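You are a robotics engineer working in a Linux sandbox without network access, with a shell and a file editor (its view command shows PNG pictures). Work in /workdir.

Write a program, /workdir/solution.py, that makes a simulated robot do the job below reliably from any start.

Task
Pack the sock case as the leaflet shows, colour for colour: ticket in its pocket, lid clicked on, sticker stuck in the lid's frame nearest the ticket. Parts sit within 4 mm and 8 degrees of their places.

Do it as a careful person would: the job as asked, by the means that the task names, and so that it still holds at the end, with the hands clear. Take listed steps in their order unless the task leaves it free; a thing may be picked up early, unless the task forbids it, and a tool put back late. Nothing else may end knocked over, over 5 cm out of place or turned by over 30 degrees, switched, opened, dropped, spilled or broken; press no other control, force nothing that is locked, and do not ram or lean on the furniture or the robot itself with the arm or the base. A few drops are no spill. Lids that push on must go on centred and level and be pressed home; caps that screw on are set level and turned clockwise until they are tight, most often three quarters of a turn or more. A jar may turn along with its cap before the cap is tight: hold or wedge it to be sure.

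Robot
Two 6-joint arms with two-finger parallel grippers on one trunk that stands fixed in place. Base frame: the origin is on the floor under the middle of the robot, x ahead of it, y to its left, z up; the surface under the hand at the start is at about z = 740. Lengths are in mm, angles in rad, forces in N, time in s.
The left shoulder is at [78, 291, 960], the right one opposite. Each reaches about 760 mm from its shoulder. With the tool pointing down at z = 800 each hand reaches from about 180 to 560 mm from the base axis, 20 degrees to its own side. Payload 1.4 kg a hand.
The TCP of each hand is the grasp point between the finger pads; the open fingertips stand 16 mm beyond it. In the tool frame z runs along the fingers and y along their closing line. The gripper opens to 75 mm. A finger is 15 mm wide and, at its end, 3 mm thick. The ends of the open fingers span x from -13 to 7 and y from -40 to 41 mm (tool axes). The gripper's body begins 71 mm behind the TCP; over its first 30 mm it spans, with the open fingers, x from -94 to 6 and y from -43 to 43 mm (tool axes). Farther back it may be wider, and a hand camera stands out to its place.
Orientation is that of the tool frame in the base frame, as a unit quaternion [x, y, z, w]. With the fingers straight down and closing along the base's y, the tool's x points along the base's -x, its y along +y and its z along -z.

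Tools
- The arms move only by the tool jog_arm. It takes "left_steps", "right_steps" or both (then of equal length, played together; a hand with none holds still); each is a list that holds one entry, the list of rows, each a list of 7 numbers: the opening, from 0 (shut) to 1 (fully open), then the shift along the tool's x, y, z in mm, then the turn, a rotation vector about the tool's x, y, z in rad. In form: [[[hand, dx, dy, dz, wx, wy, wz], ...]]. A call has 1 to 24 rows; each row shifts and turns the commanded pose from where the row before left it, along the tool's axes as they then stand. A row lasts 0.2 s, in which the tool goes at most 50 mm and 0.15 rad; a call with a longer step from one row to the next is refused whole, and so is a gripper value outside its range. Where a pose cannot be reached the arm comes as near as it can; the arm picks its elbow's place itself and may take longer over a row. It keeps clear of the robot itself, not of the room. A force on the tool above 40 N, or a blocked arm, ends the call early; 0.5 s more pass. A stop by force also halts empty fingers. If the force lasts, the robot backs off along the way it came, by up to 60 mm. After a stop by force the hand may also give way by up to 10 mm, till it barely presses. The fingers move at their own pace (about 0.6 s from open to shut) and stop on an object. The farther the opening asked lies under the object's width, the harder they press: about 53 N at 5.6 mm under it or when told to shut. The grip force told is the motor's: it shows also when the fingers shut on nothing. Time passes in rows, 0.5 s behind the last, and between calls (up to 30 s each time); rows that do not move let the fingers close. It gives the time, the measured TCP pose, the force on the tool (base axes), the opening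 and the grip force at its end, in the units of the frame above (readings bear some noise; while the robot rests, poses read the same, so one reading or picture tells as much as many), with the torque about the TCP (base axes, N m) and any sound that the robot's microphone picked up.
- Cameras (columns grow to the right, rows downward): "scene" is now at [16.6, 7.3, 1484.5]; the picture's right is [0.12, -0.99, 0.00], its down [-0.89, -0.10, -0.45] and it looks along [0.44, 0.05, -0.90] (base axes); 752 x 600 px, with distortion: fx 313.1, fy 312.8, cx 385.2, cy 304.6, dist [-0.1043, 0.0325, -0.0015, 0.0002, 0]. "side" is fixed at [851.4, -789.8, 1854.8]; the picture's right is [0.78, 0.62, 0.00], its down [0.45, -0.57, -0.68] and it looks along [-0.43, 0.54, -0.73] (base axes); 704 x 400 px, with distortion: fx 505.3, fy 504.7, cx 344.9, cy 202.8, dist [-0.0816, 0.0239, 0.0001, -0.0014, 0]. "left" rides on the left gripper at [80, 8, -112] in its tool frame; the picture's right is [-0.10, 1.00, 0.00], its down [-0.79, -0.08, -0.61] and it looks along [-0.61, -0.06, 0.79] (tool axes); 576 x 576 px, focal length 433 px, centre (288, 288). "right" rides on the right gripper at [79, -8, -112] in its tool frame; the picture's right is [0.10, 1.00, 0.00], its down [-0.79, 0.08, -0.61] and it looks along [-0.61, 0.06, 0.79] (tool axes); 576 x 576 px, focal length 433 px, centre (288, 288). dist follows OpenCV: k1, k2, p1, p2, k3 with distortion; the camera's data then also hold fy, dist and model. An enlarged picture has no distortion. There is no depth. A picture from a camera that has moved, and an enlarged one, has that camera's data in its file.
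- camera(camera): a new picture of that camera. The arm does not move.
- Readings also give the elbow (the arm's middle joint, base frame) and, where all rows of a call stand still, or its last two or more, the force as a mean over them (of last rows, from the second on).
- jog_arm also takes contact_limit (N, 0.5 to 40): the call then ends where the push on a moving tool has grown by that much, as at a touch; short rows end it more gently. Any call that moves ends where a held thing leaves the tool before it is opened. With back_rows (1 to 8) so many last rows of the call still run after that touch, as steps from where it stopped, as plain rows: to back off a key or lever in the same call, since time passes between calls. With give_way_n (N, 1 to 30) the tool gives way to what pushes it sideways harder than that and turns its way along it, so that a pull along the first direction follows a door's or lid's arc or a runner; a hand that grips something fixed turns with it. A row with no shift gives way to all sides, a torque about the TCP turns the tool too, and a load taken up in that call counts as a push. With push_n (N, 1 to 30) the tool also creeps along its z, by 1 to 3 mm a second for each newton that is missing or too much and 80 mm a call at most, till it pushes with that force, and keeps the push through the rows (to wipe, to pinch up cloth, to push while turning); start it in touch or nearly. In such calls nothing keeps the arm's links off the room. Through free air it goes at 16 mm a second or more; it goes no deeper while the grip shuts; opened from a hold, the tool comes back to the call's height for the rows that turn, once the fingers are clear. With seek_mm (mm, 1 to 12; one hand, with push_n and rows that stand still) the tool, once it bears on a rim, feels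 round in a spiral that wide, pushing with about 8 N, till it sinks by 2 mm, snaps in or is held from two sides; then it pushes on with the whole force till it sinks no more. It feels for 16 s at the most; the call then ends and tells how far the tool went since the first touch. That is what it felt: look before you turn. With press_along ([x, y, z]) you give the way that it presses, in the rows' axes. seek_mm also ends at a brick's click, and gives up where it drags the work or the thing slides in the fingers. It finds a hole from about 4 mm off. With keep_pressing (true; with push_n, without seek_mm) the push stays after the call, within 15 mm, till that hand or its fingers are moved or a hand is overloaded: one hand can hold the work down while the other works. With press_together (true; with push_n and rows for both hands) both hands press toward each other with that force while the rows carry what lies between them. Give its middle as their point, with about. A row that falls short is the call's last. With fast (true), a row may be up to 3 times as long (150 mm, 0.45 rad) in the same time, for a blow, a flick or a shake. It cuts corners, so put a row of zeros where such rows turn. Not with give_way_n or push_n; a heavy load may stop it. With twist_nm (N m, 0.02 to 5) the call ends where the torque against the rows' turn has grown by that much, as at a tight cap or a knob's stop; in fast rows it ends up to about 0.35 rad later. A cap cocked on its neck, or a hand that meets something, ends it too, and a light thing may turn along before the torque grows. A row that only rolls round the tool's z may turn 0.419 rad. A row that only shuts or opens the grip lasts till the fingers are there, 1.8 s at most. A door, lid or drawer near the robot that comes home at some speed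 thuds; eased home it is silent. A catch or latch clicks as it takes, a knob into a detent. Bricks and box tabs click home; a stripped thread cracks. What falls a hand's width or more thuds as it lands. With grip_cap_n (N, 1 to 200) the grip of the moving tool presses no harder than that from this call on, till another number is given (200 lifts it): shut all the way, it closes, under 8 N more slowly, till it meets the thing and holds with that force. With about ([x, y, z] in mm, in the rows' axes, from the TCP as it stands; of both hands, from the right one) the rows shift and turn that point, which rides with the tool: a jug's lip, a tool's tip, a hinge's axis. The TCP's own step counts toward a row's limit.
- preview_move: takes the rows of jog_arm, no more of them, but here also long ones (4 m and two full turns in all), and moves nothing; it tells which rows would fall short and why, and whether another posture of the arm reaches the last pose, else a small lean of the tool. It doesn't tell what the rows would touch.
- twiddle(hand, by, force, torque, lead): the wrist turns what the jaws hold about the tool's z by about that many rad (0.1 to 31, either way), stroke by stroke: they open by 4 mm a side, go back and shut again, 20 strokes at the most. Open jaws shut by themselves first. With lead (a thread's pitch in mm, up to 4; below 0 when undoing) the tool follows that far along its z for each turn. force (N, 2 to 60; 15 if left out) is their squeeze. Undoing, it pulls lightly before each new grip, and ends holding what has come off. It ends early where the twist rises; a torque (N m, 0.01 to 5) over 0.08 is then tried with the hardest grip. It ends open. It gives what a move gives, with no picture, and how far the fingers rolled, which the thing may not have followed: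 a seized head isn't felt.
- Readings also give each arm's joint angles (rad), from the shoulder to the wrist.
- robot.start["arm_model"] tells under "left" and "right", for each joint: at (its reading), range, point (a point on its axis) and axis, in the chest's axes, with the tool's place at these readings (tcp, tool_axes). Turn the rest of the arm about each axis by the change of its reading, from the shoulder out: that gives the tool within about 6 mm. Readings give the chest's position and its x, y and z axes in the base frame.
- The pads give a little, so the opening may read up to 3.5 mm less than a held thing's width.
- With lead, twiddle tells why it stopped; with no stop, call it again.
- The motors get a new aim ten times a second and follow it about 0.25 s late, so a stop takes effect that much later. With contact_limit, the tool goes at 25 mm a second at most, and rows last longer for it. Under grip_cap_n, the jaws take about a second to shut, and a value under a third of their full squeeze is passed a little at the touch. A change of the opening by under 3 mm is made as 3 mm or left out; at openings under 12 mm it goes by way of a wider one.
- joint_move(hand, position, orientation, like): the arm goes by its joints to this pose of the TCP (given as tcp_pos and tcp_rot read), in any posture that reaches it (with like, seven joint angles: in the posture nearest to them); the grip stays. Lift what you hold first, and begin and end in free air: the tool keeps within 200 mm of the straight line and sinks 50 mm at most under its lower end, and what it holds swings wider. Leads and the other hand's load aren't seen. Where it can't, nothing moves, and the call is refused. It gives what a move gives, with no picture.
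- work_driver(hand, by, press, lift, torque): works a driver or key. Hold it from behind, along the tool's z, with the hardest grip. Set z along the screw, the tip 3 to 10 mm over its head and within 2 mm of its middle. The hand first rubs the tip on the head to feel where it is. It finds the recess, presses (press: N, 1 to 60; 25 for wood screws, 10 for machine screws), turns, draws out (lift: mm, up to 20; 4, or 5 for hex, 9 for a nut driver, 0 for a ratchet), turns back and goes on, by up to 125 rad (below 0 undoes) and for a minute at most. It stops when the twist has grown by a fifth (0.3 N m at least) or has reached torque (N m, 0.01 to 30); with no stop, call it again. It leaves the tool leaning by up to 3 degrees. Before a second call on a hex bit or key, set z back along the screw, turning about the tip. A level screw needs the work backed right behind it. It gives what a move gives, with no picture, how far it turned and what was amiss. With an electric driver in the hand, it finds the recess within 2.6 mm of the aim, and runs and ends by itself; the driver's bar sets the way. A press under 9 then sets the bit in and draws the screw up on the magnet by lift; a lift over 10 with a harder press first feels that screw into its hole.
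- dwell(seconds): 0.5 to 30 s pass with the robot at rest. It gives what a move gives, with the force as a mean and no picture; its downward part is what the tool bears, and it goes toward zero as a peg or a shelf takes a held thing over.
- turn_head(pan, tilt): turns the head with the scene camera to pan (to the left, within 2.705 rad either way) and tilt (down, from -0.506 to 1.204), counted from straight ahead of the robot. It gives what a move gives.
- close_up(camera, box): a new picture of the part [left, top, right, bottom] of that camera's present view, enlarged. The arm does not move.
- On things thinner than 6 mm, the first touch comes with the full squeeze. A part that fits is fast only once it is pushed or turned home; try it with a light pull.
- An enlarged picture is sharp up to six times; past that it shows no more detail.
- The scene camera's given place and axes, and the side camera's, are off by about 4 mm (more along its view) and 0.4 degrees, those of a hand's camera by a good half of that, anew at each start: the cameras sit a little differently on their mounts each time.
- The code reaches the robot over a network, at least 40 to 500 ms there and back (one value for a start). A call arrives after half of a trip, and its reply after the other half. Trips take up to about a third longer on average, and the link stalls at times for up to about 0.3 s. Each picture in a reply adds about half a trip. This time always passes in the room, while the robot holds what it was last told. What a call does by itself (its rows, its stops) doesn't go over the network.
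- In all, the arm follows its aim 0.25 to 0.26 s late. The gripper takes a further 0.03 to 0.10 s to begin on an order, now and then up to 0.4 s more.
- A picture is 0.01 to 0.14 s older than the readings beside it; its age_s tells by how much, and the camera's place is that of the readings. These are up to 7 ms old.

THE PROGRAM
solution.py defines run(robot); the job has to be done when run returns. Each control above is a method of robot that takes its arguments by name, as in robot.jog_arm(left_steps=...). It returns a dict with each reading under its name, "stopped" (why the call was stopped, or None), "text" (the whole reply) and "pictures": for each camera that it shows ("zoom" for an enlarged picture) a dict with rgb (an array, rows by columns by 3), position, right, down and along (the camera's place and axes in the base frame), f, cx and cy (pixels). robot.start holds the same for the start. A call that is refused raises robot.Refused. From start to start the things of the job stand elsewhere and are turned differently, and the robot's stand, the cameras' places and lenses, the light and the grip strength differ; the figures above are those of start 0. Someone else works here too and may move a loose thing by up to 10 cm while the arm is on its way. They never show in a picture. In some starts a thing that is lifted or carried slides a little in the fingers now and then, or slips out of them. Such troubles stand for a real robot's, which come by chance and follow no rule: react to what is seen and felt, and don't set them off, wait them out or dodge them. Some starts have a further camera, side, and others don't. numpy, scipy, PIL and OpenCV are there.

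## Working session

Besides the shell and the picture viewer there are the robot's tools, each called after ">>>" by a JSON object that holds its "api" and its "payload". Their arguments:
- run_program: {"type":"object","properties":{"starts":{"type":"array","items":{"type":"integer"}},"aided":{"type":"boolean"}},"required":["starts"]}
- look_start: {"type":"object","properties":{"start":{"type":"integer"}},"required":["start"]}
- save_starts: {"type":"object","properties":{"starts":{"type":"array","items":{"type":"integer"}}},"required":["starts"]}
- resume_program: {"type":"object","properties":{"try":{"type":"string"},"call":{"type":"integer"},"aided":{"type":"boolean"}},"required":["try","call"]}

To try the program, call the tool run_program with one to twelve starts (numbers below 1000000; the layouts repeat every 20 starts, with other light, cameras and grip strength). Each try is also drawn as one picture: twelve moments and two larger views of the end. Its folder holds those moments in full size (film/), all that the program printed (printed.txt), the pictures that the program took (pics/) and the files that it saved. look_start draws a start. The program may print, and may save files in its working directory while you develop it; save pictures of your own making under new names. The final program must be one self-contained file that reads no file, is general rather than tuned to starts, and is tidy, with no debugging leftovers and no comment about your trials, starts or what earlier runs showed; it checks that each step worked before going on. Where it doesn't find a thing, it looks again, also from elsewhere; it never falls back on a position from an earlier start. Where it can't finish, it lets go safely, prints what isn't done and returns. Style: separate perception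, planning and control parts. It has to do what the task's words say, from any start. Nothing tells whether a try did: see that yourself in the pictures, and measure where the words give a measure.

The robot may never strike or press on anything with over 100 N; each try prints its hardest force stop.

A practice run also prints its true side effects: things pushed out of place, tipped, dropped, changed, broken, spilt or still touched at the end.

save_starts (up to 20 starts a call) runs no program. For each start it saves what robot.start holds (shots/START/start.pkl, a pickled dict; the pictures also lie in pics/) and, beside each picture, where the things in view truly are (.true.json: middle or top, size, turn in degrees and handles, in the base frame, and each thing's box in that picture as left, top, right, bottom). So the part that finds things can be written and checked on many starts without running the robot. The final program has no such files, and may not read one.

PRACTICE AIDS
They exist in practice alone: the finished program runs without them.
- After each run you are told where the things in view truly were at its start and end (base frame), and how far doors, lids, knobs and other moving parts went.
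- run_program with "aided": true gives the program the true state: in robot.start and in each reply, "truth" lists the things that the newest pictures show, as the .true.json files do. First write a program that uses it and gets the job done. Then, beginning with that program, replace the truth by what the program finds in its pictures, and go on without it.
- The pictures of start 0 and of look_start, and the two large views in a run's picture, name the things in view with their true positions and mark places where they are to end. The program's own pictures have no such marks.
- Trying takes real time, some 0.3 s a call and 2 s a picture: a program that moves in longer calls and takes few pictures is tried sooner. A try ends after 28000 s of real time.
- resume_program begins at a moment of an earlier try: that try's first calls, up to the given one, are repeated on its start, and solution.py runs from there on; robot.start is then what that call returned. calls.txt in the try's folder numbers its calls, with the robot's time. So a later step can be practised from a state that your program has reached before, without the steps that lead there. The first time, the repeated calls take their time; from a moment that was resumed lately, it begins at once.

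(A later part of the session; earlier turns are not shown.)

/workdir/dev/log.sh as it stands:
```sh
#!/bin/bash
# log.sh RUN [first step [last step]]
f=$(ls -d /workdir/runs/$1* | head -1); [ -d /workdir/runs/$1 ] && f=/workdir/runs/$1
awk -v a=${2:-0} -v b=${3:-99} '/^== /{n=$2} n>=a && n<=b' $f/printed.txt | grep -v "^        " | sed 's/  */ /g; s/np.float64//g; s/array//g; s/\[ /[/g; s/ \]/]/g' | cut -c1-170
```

```bash
cd /workdir; for r in 21 31 35; do echo RUN $r; dev/log.sh 031_start$r 20 20 | grep -v "find\|plan" | cut -c1-120 | head -44; done
```

```text
RUN 21
== 20 the lid clicked on 1395.4
 sight lid 0.94 115 [-4.9 1.9 -0.1 0. 0.7 0.2]
 settle 0 [-0.5 -0.1 -0.6 -0.2 0.8 -0.3]
 settle 5 [-0.8 -0.3 0.3 0.1 -0.2 -0.]
 gap 15.5 [0.2 0.3 0.7 -0.3 0.1 0.3]
 held 0.88 145 [0.1 -1.3 -4.7 -0.1 -0.1 0.1] | 0.88 153 [0.1 -1.2 -4.7 -0.1 -0.1 0.1]
 sight case 0.7 7 [-1.8 -0. -0.4 -0.1 0.3 0.]
 settle 3 [-0.8 0.7 -0.4 -0.2 0.1 0.1]
 settle 2 [0.5 -0.4 -0.8 0.1 0. -0.]
 down [0.7 2.5 10.6 0.4 -0.5 -0.1] [7.7 3.4 1.4]
Working on the lid clicked on: the lid rests on the case's rim
 held 0.88 144 [0.6 -1. -4.6 0.2 -0.7 0.2] | 0.88 152 [0.6 -0.9 -4.6 0.2 -0.7 0.1]
 sight case 0.8 8 [-2.2 0.8 -0.3 0.1 0.3 0.1]
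 settle 10 [0.2 -0.1 -1. -0.2 -0.1 -0.2]
 settle 3 [2.1 2.2 1.8 0.1 -0.3 0.1]
 down [1.5 2.1 8.3 -0.3 -1.1 -0.1] [10.3 3.4 2.6]
Working on the lid clicked on: the lid rests on the case's rim
 held 0.87 140 [0.2 -3.3 -3.5 0.7 -0.2 -0.1] | 0.87 147 [0.2 -3.4 -3.5 0.7 -0.2 -0.1]
 sight case 0.58 7 [-1.1 0.2 0.5 0.1 0.1 0.2]
 settle 2 [-0.5 0.8 -0.2 -0.1 -0. 0.]
 settle 0 [0.9 0.7 -1.2 0.1 0.2 0.]
 down [1.2 3. 11.2 0.7 -0.8 -0.] [6.8 3.1 -0.5]
Working on the lid clicked on: the lid rests on the case's rim
 held 0.87 139 [0.4 -3. -3.4 1.1 -0.4 0.] | 0.88 150 [0.4 -3.1 -3.4 1.1 -0.4 0.]
 sight case 0.44 7 [-0.4 1.6 2.3 0.4 -0.1 0.2]
 settle 10 [-0.2 -0.4 -1.4 -0.3 0.1 0.4]
 settle 3 [-0.3 -0.6 0. -0. 0.1 0.1]
 down [0.7 1.3 2.5 0.9 0.3 0.2] [10.5 5.5 0.6]
 press 6.0 [7.1 4.1 9.3] [3.7 1.9 3.9 -0. 0.1 -0.]
 press 9.0 [-1.8 -0.6 10.3] [4.4 2.1 4.1 -0.1 0.2 -0.]
 press 12.0 [3.9 0.9 15.7] [5.9 2.2 4.9 -0. 0.3 0.]
 press 15.0 [-1.6 1.1 18.4] [7.4 3. 5.3 -0.1 0.5 0.1]
 ! heard: snap
 press 18.0 [-3.7 -2.3 22.5] [10.9 4.4 7.2 -0.4 0.8 0.4]
 snap True [0.1 1.8 -2.2 1.2 0.3 0.3] [-7.6 -3.6 -3.5]
 lid [1.6 0.1 40.2 -0. -0. 0.2]
RUN 31
== 20 the lid clicked on 1370.8
 sight lid 0.95 170 [-4.6 0.6 -0.7 0.2 0.1 0.1]
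 settle 0 [-0.9 -0.8 0.5 0. -0.3 -0.]
 settle 0 [0.5 0.1 -0.9 -0.2 0.3 -0.]
 gap 15.5 [-0.3 -1.1 -0.4 0.7 -0.2 -0.4]
 held 0.96 169 [-0.8 -0.7 0.3 0. 0.8 -0.1] | 0.96 172 [-0.8 -0.7 0.3 0. 0.8 -0.1]
 sight case 0.62 25 [-1.5 0.6 -0.3 0.1 0.2 0.]
 settle 1 [-0.7 -0.2 0.4 0. -0.1 -0.]
 settle 0 [-0.4 0.3 -0.7 -0.2 0.1 0.1]
 down [2.1 1.3 12. 0.5 -0.8 -0.] [4.8 7. 2.4]
Working on the lid clicked on: the lid rests on the case's rim
 held 0.97 173 [-0.7 -0.5 0.3 0.1 0.6 -0.1] | 0.97 173 [-0.7 -0.5 0.3 0.1 0.7 -0.1]
 sight case 0.56 22 [-1.1 0.7 -0.3 0.1 0.1 0.1]
 settle 10 [1.5 -0. 0.8 0.2 -0. -0.1]
 settle 2 [-0.3 -0. 0.3 0. 0.1 0.1]
 down [1.9 1. 10.9 0.1 -0.8 0.1] [5.2 7.2 3.5]
Working on the lid clicked on: the lid rests on the case's rim
 held 0.98 173 [-0.5 -0.3 0.3 0.4 0.4 -0.] | 0.98 174 [-0.5 -0.3 0.3 0.4 0.4 0.]
 sight case 0.62 23 [-1.5 0.7 -0.5 0.1 0.2 0.2]
 settle 2 [0.1 -0.4 -0.3 -0.1 -0. -0.]
 settle 3 [-0.7 -0.3 -1.7 -0.2 0.5 -0.1]
 down [3. 0.4 10.6 0.2 -1. 0.3] [5.8 7.2 3.6]
Working on the lid clicked on: the lid rests on the case's rim
 held 0.97 170 [-0.4 -0.2 0.3 0.4 0.3 0.] | 0.98 174 [-0.4 -0.2 0.3 0.5 0.3 0.]
 sight case 0.64 25 [-1.3 0.6 -0.5 0.1 0.2 0.1]
 settle 2 [0.2 -0.6 -0.1 -0.2 -0.3 0.1]
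 settle 1 [1.2 -0.8 -1. -0.1 0.2 -0.1]
 down [2.5 1.5 10.9 0.2 -1. 0.] [5.4 6.9 3.6]
Working on the lid clicked on: the lid rests on the case's rim
 held 0.96 168 [-0.3 -0.3 0.3 0.4 0.2 0.1] | 0.96 168 [-0.3 -0.3 0.3 0.5 0.3 0.1]
 sight case 0.56 22 [-1.6 0.8 -0. 0.2 0.2 0.1]
 settle 1 [0.1 0.7 -1. 0.3 -0.1 0.2]
 settle 3 [0. -0. -0.1 -0.1 0.1 0.]
 down [2.3 1.2 10.7 0.3 -1.1 -0.1] [5.2 7.2 3.]
Working on the lid clicked on: the lid rests on the case's rim
 held 0.97 172 [-0.3 -0.2 0.3 0.5 0.2 0.1] | 0.97 172 [-0.3 -0.2 0.3 0.5 0.2 0.1]
 sight case 0.62 24 [-1.2 0.6 -0.2 0.1 0.1 0.2]
 settle 2 [0.2 0.6 -0. -0.1 0.2 -0.]
 settle 3 [1.2 1.8 0.4 0.2 -0. -0.]
 down [2.7 0.8 5.2 0.5 -0.4 0.1] [4.9 5.7 -0.3]
 press 6.0 [-0.2 -0.7 3.7] [1.5 1.8 2.3 -0.2 0.4 0.]
 press 9.0 [-1.3 -1.7 9.7] [2.5 2.3 3.4 -0.3 0.4 0.1]
 press 12.0 [0.2 1.1 15.] [3. 2.3 4.4 -0.4 0.6 0.1]
 ! heard: snap
RUN 35
== 20 the lid clicked on 1776.8
 sight lid 0.78 145 [0.1 0.5 2.4 -0.8 0.2 0.3]
 settle 1 [-0.2 0.7 -1.4 0. 0.3 0.2]
 settle 0 [0.4 0.8 0.5 0. -0. 0.2]
 gap 15.4 [-0.9 0.2 1. -0.1 -0.1 0.2]
 held 0.89 140 [-0.6 1.4 0.7 -0.3 0.4 -0.1] | 0.89 142 [-0.6 1.4 0.7 -0.3 0.5 -0.1]
 sight case 0.64 54 [-1. 0.4 0.9 0.2 -0. 0.1]
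 settle 4 [-0.8 -0. -0.9 -0.2 0.2 0.1]
 settle 3 [-1. -0.8 -1.4 -0.3 0.5 0.1]
 down [-2.4 -1.4 4.8 -0.3 0.7 0.] [6.5 2.4 2.7]
 press 6.0 [3. 1.4 6.3] [0.7 0.1 0.3 -0.1 -0.1 0.1]
 press 9.0 [-0.2 -2.5 9.4] [0.7 -0. 1.2 -0.2 -0.1 0.1]
 press 12.0 [1.3 -0.8 13.3] [0.8 0.1 2. -0.2 -0.1 0.1]
 press 15.0 [-0.5 -1.4 16.9] [1. 0.3 2.7 -0.3 0. 0.1]
 ! heard: snap
 press 18.0 [0.3 -0.5 22.3] [1. 0. 3.9 -0.3 0. 0.1]
 snap True [-2.7 -1.8 1.6 -0.2 0.6 0.1] [-1.5 -1.3 -1.4]
 lid [1.6 -0.2 40.2 -0. -0. 179.9]
```

```bash
cd /workdir; dev/log.sh 031_start38 0 1 | grep -v "cal \|rolls\|settle" | cut -c1-150; dev/log.sh 031_start38 5 5 | grep -v "settle"| cut -c1-150; for r in 31 35; do dev/log.sh 031_start$r 0 0 | grep -A6 "drag" | grep "drag\|slid\|find" | cut -c1-100; done
```

```text
== 0 the things found and within reach 0.0
 find case [553.7 93.3 747. 0. 0.1 -0.1] 0.9
 find rack [379.3 -206.8 749. 0. 0. -0.1] 0.84
 find lid [559.6 -217.4 749. 0. 0. -0.1] 1.0
 find sticker's block [376.3 63.2 749. 0. 0. -0.] 0.84
 fingers [-0.9 -0.3 0.7] 0.88
 offsets [-0.17 -0.54 0.56 -0.14 -0.59 1.44]
 fingers [-2.2 -2.3 -2.9] 0.89
 offsets [0.28 -0.1 0.55 2.6 0.63 -0.14]
 plan case left 1.0 pitch 15
 sight case 0.98 84 [-0.9 -0.7 -1.1 0.3 0.1 -0.]
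 gap 2.6 [0.1 -0.1 0.9 -0. 0. 0.]
 drag [-7.6 -7.2 0. -0. 0. -1.5] [8.9 0.5 0.2]
 drag [-2.2 -2.3 0. -0. 0. -0.4] [11.4 -0.5 -0.5]
 drag [-0.2 -1. 0. -0. 0. -0.] [10.5 0. 0.3]
 slid [0.2 1. 0.8 -0.5 -1.4 0.1]
 find case [527.2 67.4 749. 0. 0. -6.8] 0.93
== 1 the long divider in its place 124.7
 find case [527.2 67.4 749. 0. 0. -6.8] 0.92
 find rack [379.3 -206.8 749. 0. 0. -0.1] 0.84
 plan long divider right 0.69 pitch 35
 sight rack 0.6 295 [-2.4 0.5 -1.1 0. 0.6 0.1]
 racked 0.58 75 [0.2 -0.3 -0.1 -0. -0.4 -0.]
 gap 1.1 [0.2 0.6 0.5 -0. -0.1 -0.]
 held 0.74 31 [-0.3 2.7 2.5 0.1 0. 0.] | 0.82 41 [-0.7 3. 1.3 -0.4 0.8 0.3]
 sight case 0.53 69 [-0.3 0.8 -2.2 -0.5 0.3 -0.1]
Working on the long divider in its place: the right hand's camera doesn't show the case where it should be
 find case [527.2 67.4 749. 0. 0. -6.8] 0.93
 held 0.74 31 [-0.2 2.7 2.5 0. -0. -0.] | 0.74 33 [-1. 3.1 1.7 -0.3 0.9 0.5]
 sight case 0.59 75 [-0.2 0.4 -2.4 -0.5 0.2 -0.1]
Working on the long divider in its place: the right hand's camera doesn't show the case where it should be
 find case [527.2 67.4 749. 0. 0. -6.8] 0.92
 held 0.68 26 [-0.4 2.7 2.5 0.1 0.1 0.] | 0.75 35 [-1. 3.1 1.6 -0.3 0.9 0.5]
 sight case 0.59 76 [0.1 0.3 -2.2 -0.5 0.2 -0.1]
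 at [-0.4 5.1 40.4] [5.9 0.1 0.2] [-1.6 -0.5 2.]
 at [-0.2 2.8 40.5] [1.4 -0.2 0.4] [-9.6 -3. 0.8]
 sight case 0.68 100 [-0.5 0.8 -2.1 -0.3 0.3 -0.1]
 at [1.4 3. 40.] [1.1 -0.3 0.5] [-9.6 -3. 0.8]
 at [-0.6 1.7 23.9] [0.1 0. 0.1] [0.5 -0.3 3.]
 at [-0. 2.8 1.4] [0.1 -0.2 0.2] [1.9 0.6 7.1]
 find case [527.4 67.2 749. 0. 0. -6.9] 0.92
 seated 0.82 [0.9 -0.9 0.8 -0.1 0.2 -0.2] 1.7 [98, -62, -61]
== 5 the short divider in its place 444.2
 find case [527.2 67.1 749. 0. 0. -6.9] 0.99
 find rack [382. -207.5 749. 0. 0. 0.9] 0.63
 find rack [382. -207.6 749. 0. 0. 0.8] 0.62
 find rack [382. -207.5 749. 0. 0. 0.9] 0.66
 find rack [382.1 -207.5 749. 0. 0. 0.9] 0.65
 plan short divider right 0.9 pitch 15
 sight rack 0.63 172 [-4.5 0.2 0.3 -0.2 1.5 0.6]
 racked 0.37 35 [0.4 -0.9 -0.1 0.1 -0. 0.2]
Working on the short divider in its place: the short divider isn't seen where it should stand
 find case [527.2 67.1 749. 0. 0. -6.9] 1.0
 find rack [382. -207.5 749. 0. 0. 0.9] 0.63
 find rack [382. -207.5 749. 0. 0. 0.9] 0.64
 find rack [381.9 -207.5 749. 0. 0. 1.] 0.66
 plan short divider right 0.9 pitch 15
 sight rack 0.67 186 [-4. 1. 0.2 -0.2 1.2 0.6]
 racked 0.36 34 [0.3 -1.3 -0.2 0.2 -0.2 0.1]
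Working on the short divider in its place: the short divider isn't seen where it should stand
 find case [527.2 67.1 749. 0. 0. -6.9] 1.0
 find rack [381.9 -207.5 749. 0. 0. 0.9] 0.65
 find rack [382. -207.6 749. 0. 0. 0.9] 0.63
 find rack [382. -207.6 749. 0. 0. 0.9] 0.64
 find rack [382.1 -207.5 749. 0. 0. 0.9] 0.66
 plan short divider right 0.9 pitch 15
 sight rack 0.69 191 [-3.8 0.5 0.5 -0.2 1.3 0.5]
 racked 0.39 37 [0.3 -1.2 -0.2 0.2 -0.3 0.1]
 gap 1.1 [-0.1 0.5 0. 0.1 0.1 0.1]
 held 0.64 22 [0.1 1.6 0.6 0.1 0.1 0.] | 0.78 33 [-0.7 2. 0.4 0.4 1.1 0.4]
 sight case 0.87 130 [-1. 0.9 -0.9 -0.4 0.3 -0.]
 at [-0.1 3.7 40.4] [7.6 0.1 0.] [1. 0.8 2.7]
 at [-1.6 -0.3 39.] [0.7 0.3 -0.1] [-9.5 -6.5 -1.2]
 sight case 0.83 124 [-1.3 0.7 -0.6 -0.5 0.2 -0.]
 at [-2.2 0.6 38.3] [0.6 0.5 -0.] [-9.5 -6.5 -1.2]
 at [0.8 1.1 14.] [0.1 -0.1 0.1] [8.4 7.2 -0.6]
 at [-0.3 1.2 2.4] [0.1 0.1 0.] [-1.3 1.4 5.3]
 find case [527.2 67.1 749. 0. 0. -6.9] 1.0
 seated 0.83 [0.3 0.1 -0.2 0.5 0.1 -0.5] 1.3 [80, 74, 29]
 drag [5.4 1.2 -0. 0. -0. 0.] [-7.2 0.2 1.6]
 drag [2.7 0.7 -0. 0. -0. 0.] [-8.4 -0.2 1.3]
 drag [1.1 0.3 -0. 0. -0. -0.] [-7.8 -0.7 2.7]
 slid [0.2 1.1 -0.9 -1.6 0.2 0.1]
 find lid [442.1 -219.4 749. 0. 0. 0.2] 1.0
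 drag [19. 1.9 -0. -0. -0. 0.8] [-7.6 -0.5 4.6]
 drag [2.1 -0.6 -0. -0. -0. -0.5] [-8. -1.8 4.2]
 slid [-0.7 2.2 -1.1 -4. -0.2 -0.1]
 find rack [266.3 -209.2 749. 0. 0. 0.5] 0.85
 drag [5.1 -0.7 -0. -0. -0. 0.] [-9. 1.6 2.]
 drag [4.3 -1. -0. -0. -0. 0.] [-8.7 1.2 2.3]
 drag [3.4 -0.9 -0. -0. -0. 0.2] [-9.5 1.3 3.5]
 drag [-1.6 0.1 -0. -0. -0. 0.1] [-8.1 2.2 1.3]
 slid [-0.3 1.6 -1.6 1.7 0.2 -0.1]
 find lid [439. -424.1 749. 0. 0. -0.1] 1.0
 drag [10.1 -1.3 0. -0. -0. -0.8] [-5.6 0.8 0.4]
 drag [1.9 -0.5 0. -0. -0. 0.2] [-5.3 1.1 0.4]
 slid [0.5 -1.9 0.4 2.6 0.2 -0.1]
 find rack [261.4 -412.1 749. 0. 0. -0.2] 0.88
```

```bash
cd /workdir; for r in 21 29 31 35 36 37 38 39; do echo RUN $r; dev/log.sh 031_start$r 1 2 | grep "== \| at \|Working\|seated\|plan" | cut -c1-100; done
```

```text
RUN 21
== 1 the long divider in its place 122.8
 plan long divider right 0.68 pitch 35
 at [-1.1 4.8 36.8] [6. -0.1 0.1] [0.8 1.5 1.]
 at [1.5 -0.6 43.6] [0.7 -0.7 -0.1] [-7.2 -3.1 0.2]
 at [-0.1 2. 44.] [0.6 -0.8 0.1] [-7.2 -3.1 0.2]
 at [2.6 -0.4 22.9] [0.1 -0.2 -0.3] [11.5 5. -0.7]
 at [1.2 1.7 1.2] [0. -0.1 -0.4] [4.7 0.2 6.8]
 seated 0.85 [0.7 -0.7 0.6 0.1 0.1 -0.2] 1.7 [113, -5, -49]
== 2 the long divider in its place 203.2
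 plan long divider right 1.0 pitch 20
 at [0.5 5.3 43.] [5.9 -0.2 -0.1] [0.1 -1.3 2.6]
 at [2.6 0.6 39.] [0.4 -0.5 0.] [-8.7 -5.1 -0.7]
 at [1.9 2.4 39.9] [0.4 -0.4 0.1] [-8.7 -5.1 -0.7]
 at [1.5 0.9 24.7] [0.2 -0. -0.1] [-1.9 0.1 1.2]
 at [1.9 2.3 0.4] [0.1 0. -0.1] [0.6 -1.3 4.3]
 seated 0.83 [0.7 -0.9 1.3 -0. 0.1 -0.] 1.8 [101, -1, 14]
RUN 29
== 1 the long divider in its place 85.4
 plan long divider right 1.0 pitch 5
 at [-0.7 4.4 38.2] [-5.7 0.3 -0.1] [2.1 0.4 2.6]
 at [-0.8 1.6 39.5] [-1. 0.3 -0.1] [-7.7 -2.8 -0.4]
 at [1. 1.7 38.4] [-0.9 0.1 0.1] [-7.7 -2.8 -0.4]
 at [-2. 2.5 25.] [-0.3 0.6 -0.] [0. 1.6 2.9]
 at [-2.2 2.5 0.8] [-0.2 0.3 0.] [-0.3 1.5 7.3]
 seated 0.78 [0.5 -0.6 0.4 0.5 0.1 0.3] 1.6 [96, -14, -17]
== 2 the long divider in its place 153.7
 plan long divider right 1.0 pitch 5
 at [-1.1 4.7 37.8] [-5.5 0. -0.] [1.7 0.2 1.5]
 at [-1. 1.5 39.2] [-1. 0.3 0.5] [-4.9 -1.6 0.5]
 at [0.3 1.5 38.] [-1.1 0.2 0.7] [-4.9 -1.6 0.5]
 at [-1.9 1.4 23.] [-0.3 0.6 -0.1] [-1.3 1.2 2.4]
 at [-2.7 2.3 1.9] [-0.1 0.8 0.3] [0.5 1.6 8.1]
 seated 0.74 [-0.3 0.1 1.1 -0.3 -0. -0.2] 1.9 [90, -7, -12]
RUN 31
== 1 the long divider in its place 159.9
 plan long divider right 1.0 pitch 10
 at [0.6 3.2 40.2] [5.3 -0.4 -0.1] [0.5 0.5 2.4]
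 at [1.6 1.3 39.5] [0.8 -0.8 -0.] [-7.8 -5.5 -0.1]
 at [-0.2 1.5 38.8] [0.7 -0.6 -0.1] [-7.8 -5.5 -0.1]
 at [0.6 2.2 28.5] [0.3 -0.1 -0.1] [1.1 1.1 2.3]
 at [0.4 1.8 1.1] [0.3 -0.1 -0.4] [2.9 2.3 6.4]
 seated 0.84 [1.3 -0.9 -0.6 -0. 0.2 -0.3] 2.3 [108, 6, -6]
== 2 the long divider in its place 228.4
 plan long divider right 1.0 pitch 5
 at [-0.3 4.4 44.1] [5.4 -0.2 -0.2] [1. 0.4 5.3]
 at [0.1 3.1 44.2] [0.9 -0.4 -0.] [-5.4 -4.4 2.7]
 at [-2.9 4. 43.7] [1. -0.4 0.] [-5.4 -4.4 2.7]
 at [1.3 2.2 22.4] [0.3 -0.2 -0.2] [-1.4 0.5 2.2]
 at [1. 2.7 1.4] [0.3 -0.1 -0.2] [0.5 -1. 8.]
 seated 0.84 [1.3 -1. -0.7 0. 0.2 -0.3] 2.4 [108, 11, 16]
RUN 35
== 1 the long divider in its place 152.6
 plan long divider right 1.0 pitch 5
 at [-0.6 4.4 39.6] [-5.4 -0. 0.2] [-1.4 0.5 1.1]
 at [0.7 4.5 41.5] [-2.2 -0.2 -0.2] [-5.3 -3.5 1.4]
 at [5.2 5.8 38.2] [-2.1 -0.7 -0.] [-5.3 -3.5 1.4]
 at [-1.5 2.4 28.5] [-1.1 0.3 0.] [-1.1 -2.3 7.3]
 at [-2.6 2. 6.4] [-0.6 0.4 -0.2] [-0.3 -2. 11.9]
 seated 0.69 [0. -1.9 22.9 11.5 0. -0.1] 46.5 [-42, 72, -38]
 seated 0.69 [0. -1.9 22.8 11.5 0. -0.1] 46.5 [-56, 72, -34]
 plan long divider right 1.0 pitch 17
 at [1. 5. 37.1] [5.8 0.2 0.2] [-0.7 1.3 1.]
 at [0.9 5.7 43.6] [3. 0.1 0.2] [-6.2 -4.9 3.8]
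 at [-3. 7.5 40.5] [3.1 0.5 0.3] [-6.2 -4.9 3.8]
 at [0.9 4.2 24.2] [1.5 0. -0.1] [0.5 -1.4 6.4]
 at [1.2 3.4 5.7] [1. -0.3 -0.3] [-0.3 0.9 14.]
 seated 0.68 [-0.2 -2. 22. 12.1 -0. -0.1] 47.0 [-45, 71, -42]
 seated 0.69 [-0.2 -2.1 22. 12.2 -0. -0.1] 47.2 [-55, 72, -44]
 plan long divider right 1.0 pitch 17
 at [0.3 5.4 39.7] [5.6 -0.4 -0.2] [0.1 -0.1 2.4]
 at [3.7 7.2 44.2] [2.8 -0.4 0.3] [-5.8 -3.8 2.7]
 at [1. 8.5 42.5] [2.8 -0. 0.4] [-5.8 -3.8 2.7]
 at [1.9 4.7 26.5] [1.6 -0.4 -0.1] [0.3 -2.6 7.2]
 at [1.3 4. 6.6] [1. -0.3 -0.3] [-1. -2.4 14.3]
 seated 0.66 [-0.4 -1.9 20.9 12.7 -0.1 -0.1] 47.0 [-47, 65, -38]
 seated 0.76 [1.2 1.3 18.8 13. 0.2 0.1] 44.8 [-50, 75, -38]
 plan long divider right 1.0 pitch 18
 at [1. 3.5 40.4] [5.5 -0.4 -0.1] [0.4 -1.1 1.6]
 at [1.9 2.2 39.3] [0.7 -0.1 0.1] [-5.8 -2.6 0.1]
 at [-2. 4.2 35.5] [0.6 0.3 0.1] [-5.8 -2.6 0.1]
 at [2.2 3.4 23.4] [0.7 -0.5 0.1] [-1.3 1.7 2.8]
 at [2.7 3.9 -0.3] [0.7 -0.5 -0.] [0.5 -1.7 6.9]
 seated 0.81 [0.9 -0.3 0.8 0.6 0.2 0.3] 2.1 [103, 8, 13]
== 2 the long divider in its place 439.1
 plan long divider right 1.0 pitch 5
 at [-0.7 4.7 39.5] [-5.4 0.1 -0.1] [-0.4 0.5 1.4]
 at [-1. 1.1 37.7] [-0.3 0. -0.2] [-5.2 -2.7 -0.1]
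 at [0.2 1. 37.1] [-0. -0.2 -0.1] [-5.2 -2.7 -0.1]
 at [-1.8 2. 23.5] [-0.4 0.6 0.] [1.4 0.7 2.9]
 at [-2. 1.9 2.2] [0.3 0.6 0.1] [0.2 -0.1 9.6]
 seated 0.86 [0.9 -0.3 -0.1 0.4 0.2 0.4] 2.1 [115, 23, 11]
RUN 36
== 1 the long divider in its place 90.4
 plan long divider right 1.0 pitch 5
 at [-0. 3.6 39.9] [-5.6 -0.1 0.3] [0.7 2.7 3.6]
 at [0.4 -0.1 40.6] [-0.8 -0.3 0.3] [-8.7 -4.9 -0.3]
 at [-1.1 1.4 39.9] [-0.9 -0.3 0.3] [-8.7 -4.9 -0.3]
 at [-0.2 1.4 30.1] [-0.3 0.3 -0.1] [0.7 0.3 6.]
 at [-0.2 1. 16.7] [-0.3 0.5 -0.1] [0.7 0.9 12.3]
 at [-0.1 4.3 24.1] [-0.4 -0.2 0.5] [6.8 3.4 -1.3]
 at [-3.5 6.2 4.9] [-1.4 0.5 0.3] [-0.6 0. 8.9]
 seated 0.65 [0.4 -2.9 25.8 12.6 0.1 -0.1] 51.9 [-66, 64, -65]
 seated 0.66 [0.4 -2.9 25.8 12.6 0.1 -0.1] 51.9 [-50, 65, -67]
 plan long divider left 1.0 pitch 17
 at [-0.8 4.3 43.] [-5.6 -0.3 0.2] [1.9 1.2 4.3]
 at [-0.3 3.3 43.] [-1.7 -0.7 -0.3] [-6.6 2.3 0.8]
 at [0.3 4.1 43.4] [-1.7 -0.7 -0.3] [-6.6 2.3 0.8]
 at [1.5 3.4 19.7] [-1. 0. 1.] [0.6 -2.4 2.3]
 at [1.6 3.7 -4.1] [-0.7 -0.2 0.8] [-0.1 -0.6 6.7]
 seated 0.76 [1.1 -1.2 5.3 -1.7 0.2 0.5] 9.0 [85, -60, 30]
== 2 the long divider in its place 272.7
 plan long divider right 1.0 pitch 5
 at [-0.2 4.7 38.3] [-5.4 -0.3 0.3] [0. 0.1 2.3]
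 at [1.2 -0.5 37.6] [-0.1 -0.4 0.2] [-5.4 -3.4 -0.4]
 at [-0.8 0.8 37.4] [-0.2 -0.5 0.4] [-5.4 -3.4 -0.4]
 at [0.2 1.7 23.6] [-0.1 -0.1 0.2] [-0.6 0.8 1.3]
 at [-0.3 2. 1.3] [-0.1 -0.1 0.2] [0.3 2.6 7.2]
 seated 0.8 [0.9 0.4 1.2 -0. 0.2 -0.] 1.7 [101, -57, -58]
RUN 37
== 1 the long divider in its place 172.2
 plan long divider right 1.0 pitch 5
 at [-0.5 5.1 39.7] [5.7 -0. -0.] [0. 1.1 1.9]
 at [-1.8 -0.2 38.2] [0.9 0.1 0.1] [-6.3 -5.9 -0.7]
 at [0.1 1.4 37.8] [1. 0.1 0.] [-6.3 -5.9 -0.7]
 at [-1. 0.3 22.3] [0.1 -0.1 0.1] [-2.2 -1.4 2.5]
 at [-1.4 0.1 0.9] [0.2 -0.2 -0.1] [0.4 0.9 8.2]
 seated 0.84 [1.6 -0.9 -1. 0.2 0.3 -0.1] 2.4 [109, 7, -9]
== 2 the long divider in its place 243.8
 plan long divider right 1.0 pitch 5
 at [-0.4 3.8 38.6] [5.6 -0. 0.1] [-4.1 -1.5 -0.5]
 at [-0.1 -0. 40.1] [1.1 0. -0.2] [-5.3 -5.5 0.4]
 at [1.2 1.5 39.7] [1.2 0.1 -0.2] [-5.3 -5.5 0.4]
 at [-0.6 0.6 26.5] [0.3 -0.2 0.1] [0.6 0.2 1.7]
 at [-0.9 0.9 1.2] [0.3 -0.1 0.1] [-1.1 -1.6 4.6]
 seated 0.82 [1.2 -0.8 0.5 0. 0.2 0.] 1.7 [106, 9, 19]
RUN 38
== 1 the long divider in its place 124.7
 plan long divider right 0.69 pitch 35
Working on the long divider in its place: the right hand's camera doesn't show the case where it sho
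Working on the long divider in its place: the right hand's camera doesn't show the case where it sho
 at [-0.4 5.1 40.4] [5.9 0.1 0.2] [-1.6 -0.5 2.]
 at [-0.2 2.8 40.5] [1.4 -0.2 0.4] [-9.6 -3. 0.8]
 at [1.4 3. 40.] [1.1 -0.3 0.5] [-9.6 -3. 0.8]
 at [-0.6 1.7 23.9] [0.1 0. 0.1] [0.5 -0.3 3.]
 at [-0. 2.8 1.4] [0.1 -0.2 0.2] [1.9 0.6 7.1]
 seated 0.82 [0.9 -0.9 0.8 -0.1 0.2 -0.2] 1.7 [98, -62, -61]
== 2 the long divider in its place 237.7
 plan long divider right 1.0 pitch 20
 at [0.6 5.6 41.1] [5.5 -0.4 -0.3] [-4.1 -3.5 0.1]
 at [-0.7 1.6 38.7] [0.8 -0.5 0.3] [-8.1 -4.7 -0.1]
 at [0.4 2.5 38.4] [0.8 -0.3 0.5] [-8.1 -4.7 -0.1]
 at [-0.4 1.6 23.6] [0.1 -0.1 0.] [1.3 1.2 2.3]
 at [0.1 2. 1.] [0.2 -0.2 -0.1] [2.5 2.2 5.9]
 seated 0.82 [1.7 -1.2 -0.3 -0.6 0.3 -0.5] 3.3 [101, -60, 5]
RUN 39
== 1 the long divider in its place 85.4
 plan long divider right 1.0 pitch 5
 at [0.6 3.6 39.5] [-5.5 0. -0.1] [3. 0.4 1.2]
 at [-0.3 1.1 39.6] [-0.9 -0. 0.3] [-7.4 -3.7 -0.8]
 at [0.2 1.9 38.6] [-0.7 -0. 0.3] [-7.4 -3.7 -0.8]
 at [-1.7 2.2 27.2] [-0.2 0.2 -0.2] [-1.2 -0.2 2.6]
 at [-2.6 2.1 0.3] [-0.1 0.3 0.1] [0.2 0.4 5.6]
 seated 0.84 [1.9 -0.7 -0.6 0.3 0.3 0.2] 2.9 [106, 0, -1]
== 2 the long divider in its place 157.1
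 plan long divider right 0.98 pitch 5
 at [-0.9 3.8 40.6] [-5.6 0.1 -0.2] [-0.5 0.5 2.3]
 at [-0.6 0.9 38.2] [-1.1 -0. 0.3] [-4.8 -4.2 -0.7]
 at [-0.3 1.5 37.3] [-0.9 -0.1 0.5] [-4.8 -4.2 -0.7]
 at [-1.3 2. 25.4] [-0.1 0.4 0.1] [-1.4 -0.9 2.5]
 at [-1.5 2.3 0.6] [-0.1 0.5 0.2] [1.9 0.8 6.7]
 seated 0.81 [1.1 -0.7 -0.7 0.3 0.2 0.1] 2.1 [103, 5, -34]
```

```bash
cd /workdir; ls runs/031_start21/film runs/031_start21 | grep -v "^d[0-9]\|state" | tr '\n' ' '; for r in 21 31 35; do echo; echo RUN $r; dev/log.sh 031_start$r 18 21 | grep "cell \|seated\|  *sticker \|lid \[\|Working\|packed" | cut -c1-90; done
```

```text
runs/031_start21: calls.txt film film.png pics printed.txt solution.py start.pkl  runs/031_start21/film: 00_0s.png 01_53s.png 02_109s.png 03_158s.png 04_250s.png 05_408s.png 06_629s.png 07_820s.png 08_1012s.png 09_1184s.png 10_1462s.png 11_1751s.png 
RUN 21
 cell [(0.68, ([-1.1, -0.7]), 'teal')] [1.65 0.1 0.]
 cell [(0.67, ([1.1, -1.]), 'white')] [1.65 0.1 0.]
 cell [(0.7, ([-0.1, -0.4]), 'white')] [1.65 0.1 0.]
 cell [(0.69, ([0.4, -0.5]), 'teal')] [1.65 0.1 0.]
 cell [(0.74, ([2. , 0.6]), 'red')] [1.65 0.1 0.]
 cell [(0.67, ([0.3, -0.3]), 'yellow')] [1.65 0.1 0.]
 cell [(0.71, ([-0.8, -0.2]), 'red')] [1.65 0.1 0.]
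 cell [(0.62, ([0.4, 1.1]), 'yellow')] [1.65 0.1 0.]
 cell [(0.68, ([0.8, -0.9]), 'black')] [1.65 0.1 0.]
 cell [(0.63, ([1.9, 0.9]), 'black')] [1.65 0.1 0.]
 cell [(0.7, ([1.8, -1.]), 'blue')] [1.65 0.1 0.]
 cell [(0.75, ([-0.8, -0.2]), 'blue')] [1.65 0.1 0.]
 seated 0.94 [1. -0. 5. 0.2 0.3 0.] 5.2 [40, -11, -1]
 find lid [564.7 -216.1 749. 0. 0. 0.1] 1.0
Working on the lid clicked on: the lid rests on the case's rim
Working on the lid clicked on: the lid rests on the case's rim
Working on the lid clicked on: the lid rests on the case's rim
 find lid [533.5 67.7 789.2 -0. -0. -6.4] 0.95
 lid [1.6 0.1 40.2 -0. -0. 0.2]
== 21 the sticker stuck in its frame 1600.7
 find lid [533.7 67.7 789.2 -0. -0. -6.4] 0.97
 sticker [-17.4 37.9 50.5 0. 0. 0.]
 sight sticker 1.0 88 [-4. -1.9 4. -0.3 -0.3 0.2]
 sticker off 0.71 54 [2.6 -5.7 0. 0. 0. -0.3] [-2.7 -5.2 18.6 30. 0.9 0.]
 sticker off 0.68 25 [3.1 5.8 0. 0. 0. 0.6] [0. 0. 0. 0. 0. 0.]
 sticker off 0.68 25 [-0.2 0.2 0. 0. 0. 0.1] [0. 0. 0. 0. 0. 0.]
 find lid [533.6 67.8 789.2 -0. -0. -6.4] 0.94
 sticker 0.74 [-0. 0.2 0. -0. -0. -0.]
 plan fingertips onto the sticker left 1.0 pitch 15
 find lid [533.7 67.8 789.2 -0. -0. -6.4] 0.94
 sticker 0.98 [-0.9 0.1 0. 0. 0. 0.]
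The case is packed.

RUN 31
 cell [(0.74, ([1., 1.]), 'teal')] [0.17 -0.56 0.]
 cell [(0.72, ([0.5, -0.5]), 'white')] [0.17 -0.56 0.]
 cell [(0.73, ([-0.6, -0.4]), 'white')] [0.17 -0.56 0.]
 cell [(0.71, ([-0.4, 0.3]), 'teal')] [0.17 -0.56 0.]
 cell [(0.69, ([-0.4, -0.3]), 'red')] [0.17 -0.56 0.]
 cell [(0.69, ([-2.3, 0.]), 'yellow')] [0.17 -0.56 0.]
 cell [(0.75, ([-0.7, -1.5]), 'red')] [0.17 -0.56 0.]
 cell [(0.68, ([-1., 0.]), 'yellow')] [0.17 -0.56 0.]
 cell [(0.58, ([-1.2, 1.]), 'black')] [0.17 -0.56 0.]
 cell [(0.65, ([0.3, -1.1]), 'black')] [0.17 -0.56 0.]
 cell [(0.72, ([-0.7, -0.9]), 'blue')] [0.17 -0.56 0.]
 cell [(0.76, ([0.9, -1.4]), 'blue')] [0.17 -0.56 0.]
 seated 0.88 [0.4 0.5 2.1 -0.2 0.1 -0.3] 2.3 [39, 0, -6]
 find lid [442.1 -219.4 749. 0. 0. 0.2] 1.0
Working on the lid clicked on: the lid rests on the case's rim
Working on the lid clicked on: the lid rests on the case's rim
Working on the lid clicked on: the lid rests on the case's rim
Working on the lid clicked on: the lid rests on the case's rim
Working on the lid clicked on: the lid rests on the case's rim
 find lid [412.9 90.1 789.2 -0. 0. -0.2] 0.95
 lid [1.5 0.4 40.2 -0. 0. 0.3]
== 21 the sticker stuck in its frame 1627.7
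 find lid [413. 90.1 789.2 -0. 0. -0.2] 0.96
 sticker [-17.1 38.1 50.5 0. 0. -0.1]
 sight sticker 1.0 86 [-3.8 -1.2 3.7 -0.3 -0.2 0.4]
 sticker off 0.78 59 [-0.5 -1.1 0. -0. 0. -2.] [-0.5 -4.1 23.5 29.9 0.3 -0.2]
 sticker off 0.78 29 [-0.6 -0.2 0. -0. -0. 1.5] [0. 0. 0. 0. 0. 0.]
 find lid [412.6 90.7 789.2 -0. 0. -0.5] 0.93
 sticker 0.9 [-0.5 -0. 0. -0. -0. 1.2]
 plan fingertips onto the sticker left 1.0 pitch 0
 find lid [412.5 90.7 789.2 -0. 0. -0.5] 0.93
 sticker 1.0 [-1.3 -0.2 0. -0. -0. 1.5]
The case is packed.

RUN 35
 cell [(0.71, ([0., 1.]), 'teal')] [0.01 0.4 0.]
 cell [(0.71, ([0.2, 1.5]), 'white')] [0.01 0.4 0.]
 cell [(0.72, ([-0.5, 1.]), 'white')] [0.01 0.4 0.]
 cell [(0.76, ([-0.8, 0.3]), 'teal')] [0.01 0.4 0.]
 cell [(0.71, ([1.3, -1.]), 'red')] [0.01 0.4 0.]
 cell [(0.69, ([0.2, 1.5]), 'yellow')] [0.01 0.4 0.]
 cell [(0.73, ([-0.6, 0.8]), 'red')] [0.01 0.4 0.]
 cell [(0.75, ([1.2, 0.6]), 'yellow')] [0.01 0.4 0.]
 cell [(0.62, ([1.4, -1.8]), 'black')] [0.01 0.4 0.]
 cell [(0.63, ([-1., -0.]), 'black')] [0.01 0.4 0.]
 cell [(0.75, ([-0.2, 1.7]), 'blue')] [0.01 0.4 0.]
 cell [(0.74, ([-0.8, 0.9]), 'blue')] [0.01 0.4 0.]
 seated 0.96 [-1.2 0.1 -3.5 0.3 -0.4 -0.1] 4.1 [42, 2, -5]
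 find lid [439.1 -424.1 749. 0. 0. -0.1] 0.98
 find lid [403.2 -116.3 789.2 -0. -0. 178.2] 0.92
 lid [1.6 -0.2 40.2 -0. -0. 179.9]
== 21 the sticker stuck in its frame 1848.7
 find lid [403.3 -116.4 789.2 -0. -0. 178.2] 0.93
 sticker [-17. 37.9 50.5 0. 0. -0.3]
 sight sticker 1.0 88 [-3.4 1.2 3.5 -0.2 -0.1 0.]
 sticker off 0.73 54 [0.5 -0.2 0. 0. 0. -2.1] [1.3 -4.6 23.5 30.1 0.4 0.2]
 sticker off 0.73 27 [1.6 -1.1 0. -0. -0. 1.8] [0. 0. 0. 0. 0. 0.]
 sticker off 0.73 27 [-0.4 -0.7 0. -0. -0. 0.] [0. 0. 0. 0. 0. 0.]
 find lid [403.2 -116.2 789.2 -0. -0. 178.2] 0.9
 sticker 1.0 [-1.1 -0.7 0. -0. 0. -0.]
 plan fingertips onto the sticker right 1.0 pitch 0
 find lid [403.2 -116.2 789.2 -0. -0. 178.2] 0.92
 sticker 1.0 [-1.1 -0.7 0. -0. 0. -0.]
The case is packed.
```

View /workdir/runs/031_start35/film.png

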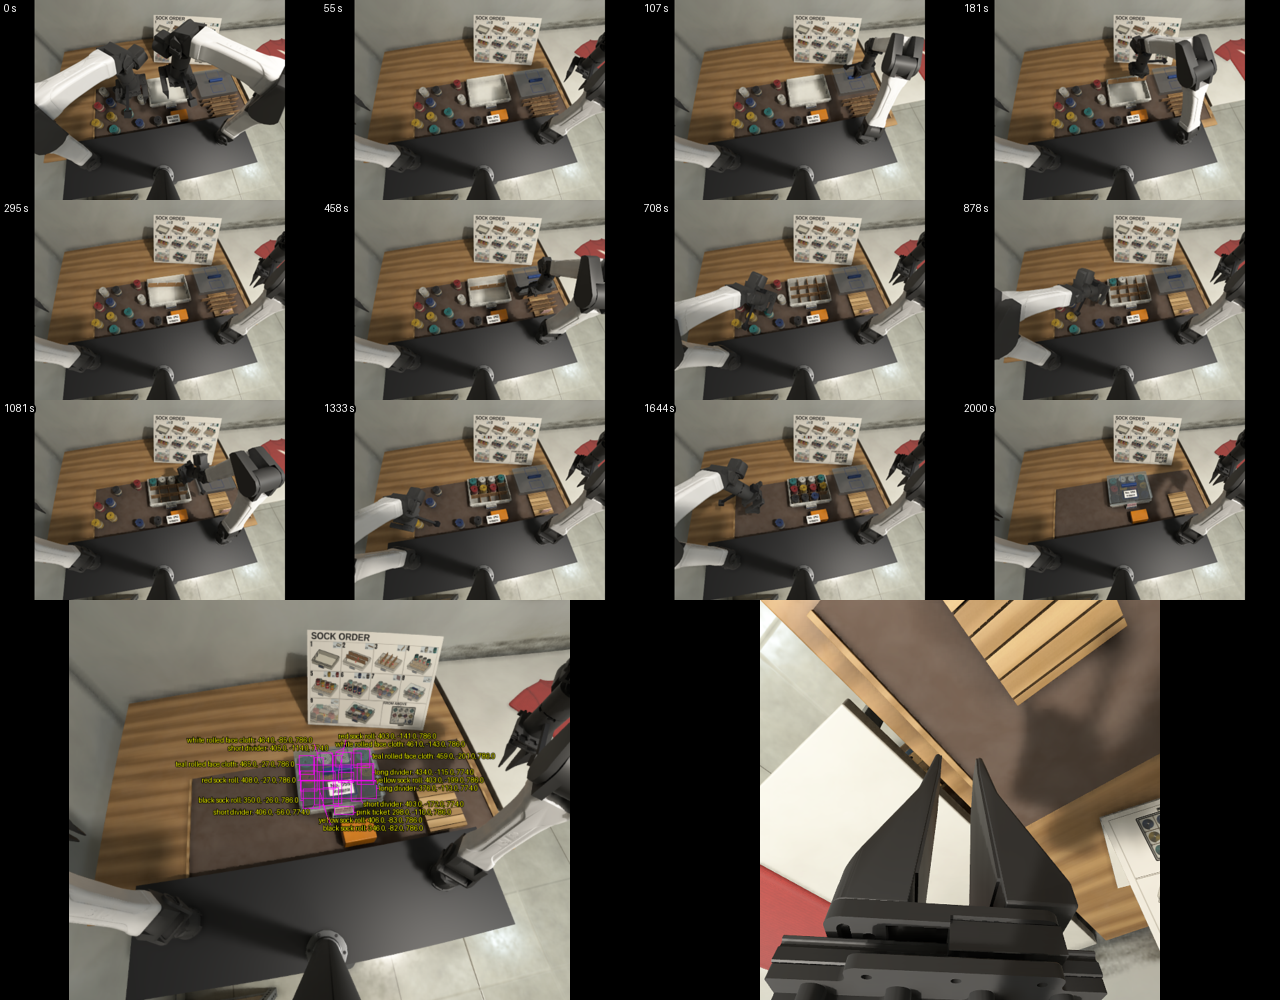

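```bash
cd /workdir; dev/log.sh 031_start35 6 17 | grep -B5 "Working" | grep -v "rolls \[\|find case" | cut -c1-190; for r in 21 29 31 36 37 38 39; do echo RUN $r; dev/log.sh 031_start$r 3 19 | grep "Working" | sort | uniq -c | cut -c1-150; done
```

```text
 settle 4 [-0.3 -0.2 -0.6 -0.1 -0.2 -0.6]
 settle 6 [-0. -1.2 2.9 -0.3 -0.8 -0.2]
 cell [(0.71, ([-1.3, 3.4]), 'white')] [0. 0.24 0.]
 settle 3 [-1.8 0.6 -3.3 -0.2 -0.5 0.]
Working on a white roll in its cell: the fingers don't get round the white roll
--
== 8 a white roll in its cell 866.6
 plan white roll left 0.8 pitch 40
 sight white roll 0.28 23 [-3. 1.9 -3.9 -0.1 -0.3 -0.]
Working on a white roll in its cell: the left hand's camera doesn't show the white roll where it should be
 plan white roll left 0.8 pitch 40
 sight white roll 0.26 21 [-2.5 2.4 -3.6 -0. -0.2 -0.]
Working on a white roll in its cell: the left hand's camera doesn't show the white roll where it should be
--
 plan teal roll right 1.0 pitch 30
 sight teal roll 0.64 68 [0.8 4.7 11.5 0.5 -1.2 -0.]
 settle 1 [1.2 -0.7 3.7 -0.2 -0.1 -0.3]
 ! right hand out of reach, approached as far as the arm can: row 2 (row 2: the arm would meet the robot's body; short by 6.0 mm and 0.017 rad)
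Working on a teal roll in its cell: the right arm can't reach there
--
 plan black roll right 0.88 pitch 20
 sight black roll 0.62 66 [3.1 3.3 3. -0. -0.4 -0.]
 settle 0 [1. -0.3 -0.1 -0.3 -0.3 0.1]
 ! right hand out of reach, approached as far as the arm can: row 2 (row 2: the arm would meet the robot's body; short by 4.0 mm and 0.0 rad)
Working on a black roll in its cell: the right arm can't reach there
 plan black roll right 0.76 pitch 15
 sight black roll 0.26 28 [2.4 -0.3 3. -0. -0.2 -0.]
Working on a black roll in its cell: the right hand's camera doesn't show the black roll where it should be
RUN 21
      1 Working on a teal roll in its cell: the left arm was stopped: stopped in row 6 (left hand): the held thing left the tool; the commanded pose i
      1 Working on a teal roll in its cell: the teal roll doesn't go into its cell
RUN 29
      1 Working on a white roll in its cell: the left hand's camera doesn't show the white roll where it should be
     64 Working on a yellow roll stood up: no yellow roll is found
RUN 31
      2 Working on a white roll in its cell: the left hand's camera doesn't show the white roll where it should be
RUN 36
      8 Working on the short divider in its place: the short divider doesn't go down
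RUN 37
      2 Working on a red roll in its cell: the left hand's camera doesn't show the red roll where it should be
      1 Working on the short divider in its place: the short divider is held up at the rim
      7 Working on the ticket in its place: no hand can move the ticket
      1 Working on the ticket in its place: the right arm can't reach there
RUN 38
     63 Working on a white roll stood up: no hand can move the lying white roll
      2 Working on the short divider in its place: the short divider isn't seen where it should stand
RUN 39
     64 Working on a white roll in its cell: the left hand's camera doesn't show the white roll where it should be
```

```bash
cd /workdir; dev/log.sh 031_start21 6 17 | grep -v "rolls \[\|find case" | grep -B14 -A22 "held thing left" | cut -c1-210 | head -70; dev/log.sh 031_start37 3 5 | grep -B8 -A3 "held up" | cut -c1-150; for r in 21 29 31 35 37 38 39; do dev/log.sh 031_start$r 6 17 | grep "sight .* roll" | awk '{printf "%s:%s ", substr($2,1,3), $4}' | cut -c1-260; echo; done
```

```text
 settle 0 [3. -2.1 3.1 0.5 0.2 -0.3]
 settle 1 [-1.5 0.6 -0.8 -0.2 0.1 0.2]
 gap 46.2 [1.5 -0.6 1.2 0.2 -0.1 -0.1]
 held 0.56 33 [-0.7 0.5 0.6 0.4 0.3 -0.2] | 0.61 39 [5.1 -1.6 -3.4 1.5 3.9 -0.5]
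 sight case 0.85 33 [0.2 -0.5 0.8 -0.1 0.1 0.1]
 settle 2 [-0.3 0.5 -1.4 -0.1 0. 0.2]
 settle 6 [0.1 1.5 -0.7 -0.1 0. 0.7]
 cell [(0.71, ([-0.1, -0.4]), 'white')] [-0. -0.42 0.]
== 9 a teal roll in its cell 652.9
 plan teal roll left 0.61 pitch 45
 sight teal roll 0.67 42 [2. -2.5 -0.3 -0.2 0.3 0.1]
 settle 0 [0.4 -0.4 0.4 0.4 0. 0.1]
 settle 0 [-1.8 -0.1 -0.4 0.4 -0.1 0.1]
 gap 46.5 [1.9 0.2 0.7 -0.3 -0.1 -0.1]
 ! stopped in row 6 (left hand): the held thing left the tool; the commanded pose is now the measured one
Working on a teal roll in its cell: the left arm was stopped: stopped in row 6 (left hand): the held thing left the tool; the commanded pose is now the measured one
 plan teal roll left 0.61 pitch 45
 sight teal roll 0.71 41 [2. -2.7 -0.5 -0.3 0.2 0.1]
 settle 0 [-1.4 -1.7 -0.6 0.4 -0.1 0.1]
 settle 0 [-0.9 0.2 1. 0.2 0. -0.2]
 gap 45.9 [0.9 -0.5 -0.9 -0.1 -0.3 0.3]
 held 0.75 62 [-0.1 0. 0.8 -0.8 0.7 -1.] | 0.8 70 [-2.8 2.5 -1.6 -2.3 -0.8 -1.4]
 sight case 0.97 35 [1.6 -0.5 1.3 -0.1 -0.2 0.1]
 settle 5 [-0.4 0.5 0. 0.1 0.1 0.2]
Working on a teal roll in its cell: the teal roll doesn't go into its cell
 held 0.37 -34 [3.4 -4. 0.5 -4.9 -3.9 -0.9] | 0.55 25 [5.8 -3.2 0.9 -4.3 -6.6 0.4]
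 sight case 1.0 31 [1.4 -0.2 0.7 -0.1 -0.2 0.2]
 settle 2 [0.2 0.3 0.7 0.4 0. 0.1]
 settle 3 [-0.3 0.4 -1.3 0. -0. -0.1]
 cell [(0.69, ([1.9, 5.3]), 'teal')] [-0.02 -0.52 0.]
 settle 0 [-1.1 1.3 -0.2 -0.2 -0.1 0.2]
 settle 2 [0.3 0.3 -0.5 0. 0.2 -0.2]
 gap 45.5 [-2.8 1.9 0.4 -0.4 -0.6 0.7]
 settle 4 [-0.2 0.2 0.6 -0.1 -0.4 -0.2]
 cell [(0.69, ([0.4, -0.5]), 'teal')] [0.46 0.8 0.]
== 10 a red roll in its cell 793.8
 plan red roll left 1.0 pitch 15
 sight red roll 0.78 83 [-7. -3. 0.4 0.1 0.5 0.1]
 settle 0 [-0.5 1.1 -0.6 0.1 -0.1 0.2]
 gap 1.1 [1.1 0.4 -0.5 -0.2 -0.1 0.2]
 held 0.45 8 [0.1 0.7 0.4 0.1 -0.3 -0.1] | 0.45 8 [0.2 0.7 0.6 0.2 -0.5 -0.1]
 sight case 0.72 92 [-0.7 0.8 0.6 0. -0.3 0.1]
 settle 8 [0.3 -0.2 -0.4 -0.4 0. 0.]
 settle 1 [-0.8 0.9 -1.8 0. -0.2 -0.2]
 at [0.8 3.1 40.8] [7.4 0.2 0.2] [1.1 2.3 0.9]
 at [-6.3 -1.3 46.9] [0.7 1.4 0.5] [-7.5 -7.1 -0.5]
Working on the short divider in its place: the short divider is held up at the rim
 find case [407.7 43.9 749. 0. 0. -0.2] 1.0
 held 0.45 7 [-0.7 0.6 0.3 -0. 0.2 0.] | 0.45 8 [-0.8 0.3 0.1 -0.5 0.4 0.1]
 sight case 0.73 96 [-0.5 0.9 0.9 0. -0.4 0.]
tea:0.56 whi:0.49 whi:0.47 tea:0.67 tea:0.71 red:0.78 yel:0.73 red:0.83 yel:0.8 bla:0.59 bla:0.68 blu:0.76 blu:0.72 

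tea:0.84 whi:0.57 whi:0.07 whi:0.47 tea:0.76 red:0.8 yel:0.83 red:0.87 bla:0.69 bla:0.77 blu:0.81 blu:0.86 

tea:0.56 whi:0.29 whi:0.26 whi:0.26 whi:0.48 tea:0.71 red:0.83 yel:0.62 red:0.65 yel:0.64 bla:0.49 bla:0.58 blu:0.68 blu:0.7 

tea:0.68 whi:0.58 whi:0.28 whi:0.26 whi:0.28 tea:0.64 tea:0.7 red:0.75 yel:0.8 red:0.84 yel:0.81 bla:0.7 bla:0.62 bla:0.26 bla:0.24 blu:0.7 blu:0.57 

tea:0.71 whi:0.44 whi:0.5 tea:0.4 red:0.63 yel:0.53 red:0.25 red:0.23 red:0.21 bla:0.39 bla:0.66 blu:0.59 blu:0.74 yel:0.73 

tea:0.77 whi:0.58 tea:0.74 red:0.77 yel:0.74 red:0.77 yel:0.75 bla:0.62 bla:0.75 blu:0.76 blu:0.73 

tea:0.7 whi:0.6 tea:0.7 red:0.67 yel:0.67 red:0.81 yel:0.82 bla:0.72 bla:0.69 blu:0.59 blu:0.84 whi:0.0 whi:0.0 whi:0.04 whi:0.01 whi:0.05 whi:0.0 whi:0.0 whi:0.02 whi:0.0 whi:0.02 whi:0.09 whi:0.06 whi:0.09 whi:0.0 whi:0.06 whi:0.0 whi:0.14 whi:0.01 whi:0.0 w
```

```bash
cd /workdir; ls runs/031_start31/*white*png runs/031_start35/*white*png runs/031_start35/*black*png runs/031_start37/*red\ *png | tr '\n' ' '
```

```text
runs/031_start31/d069_white roll.png runs/031_start31/d071_white roll.png runs/031_start31/d073_white roll.png runs/031_start31/d079_white roll.png runs/031_start35/d099_white roll.png runs/031_start35/d106_white roll.png runs/031_start35/d108_white roll.png runs/031_start35/d110_white roll.png runs/031_start35/d146_black roll.png runs/031_start35/d151_black roll.png runs/031_start35/d153_black roll.png runs/031_start35/d155_black roll.png runs/031_start37/d092_red roll.png runs/031_start37/d102_red roll.png runs/031_start37/d104_red roll.png runs/031_start37/d106_red roll.png 
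```

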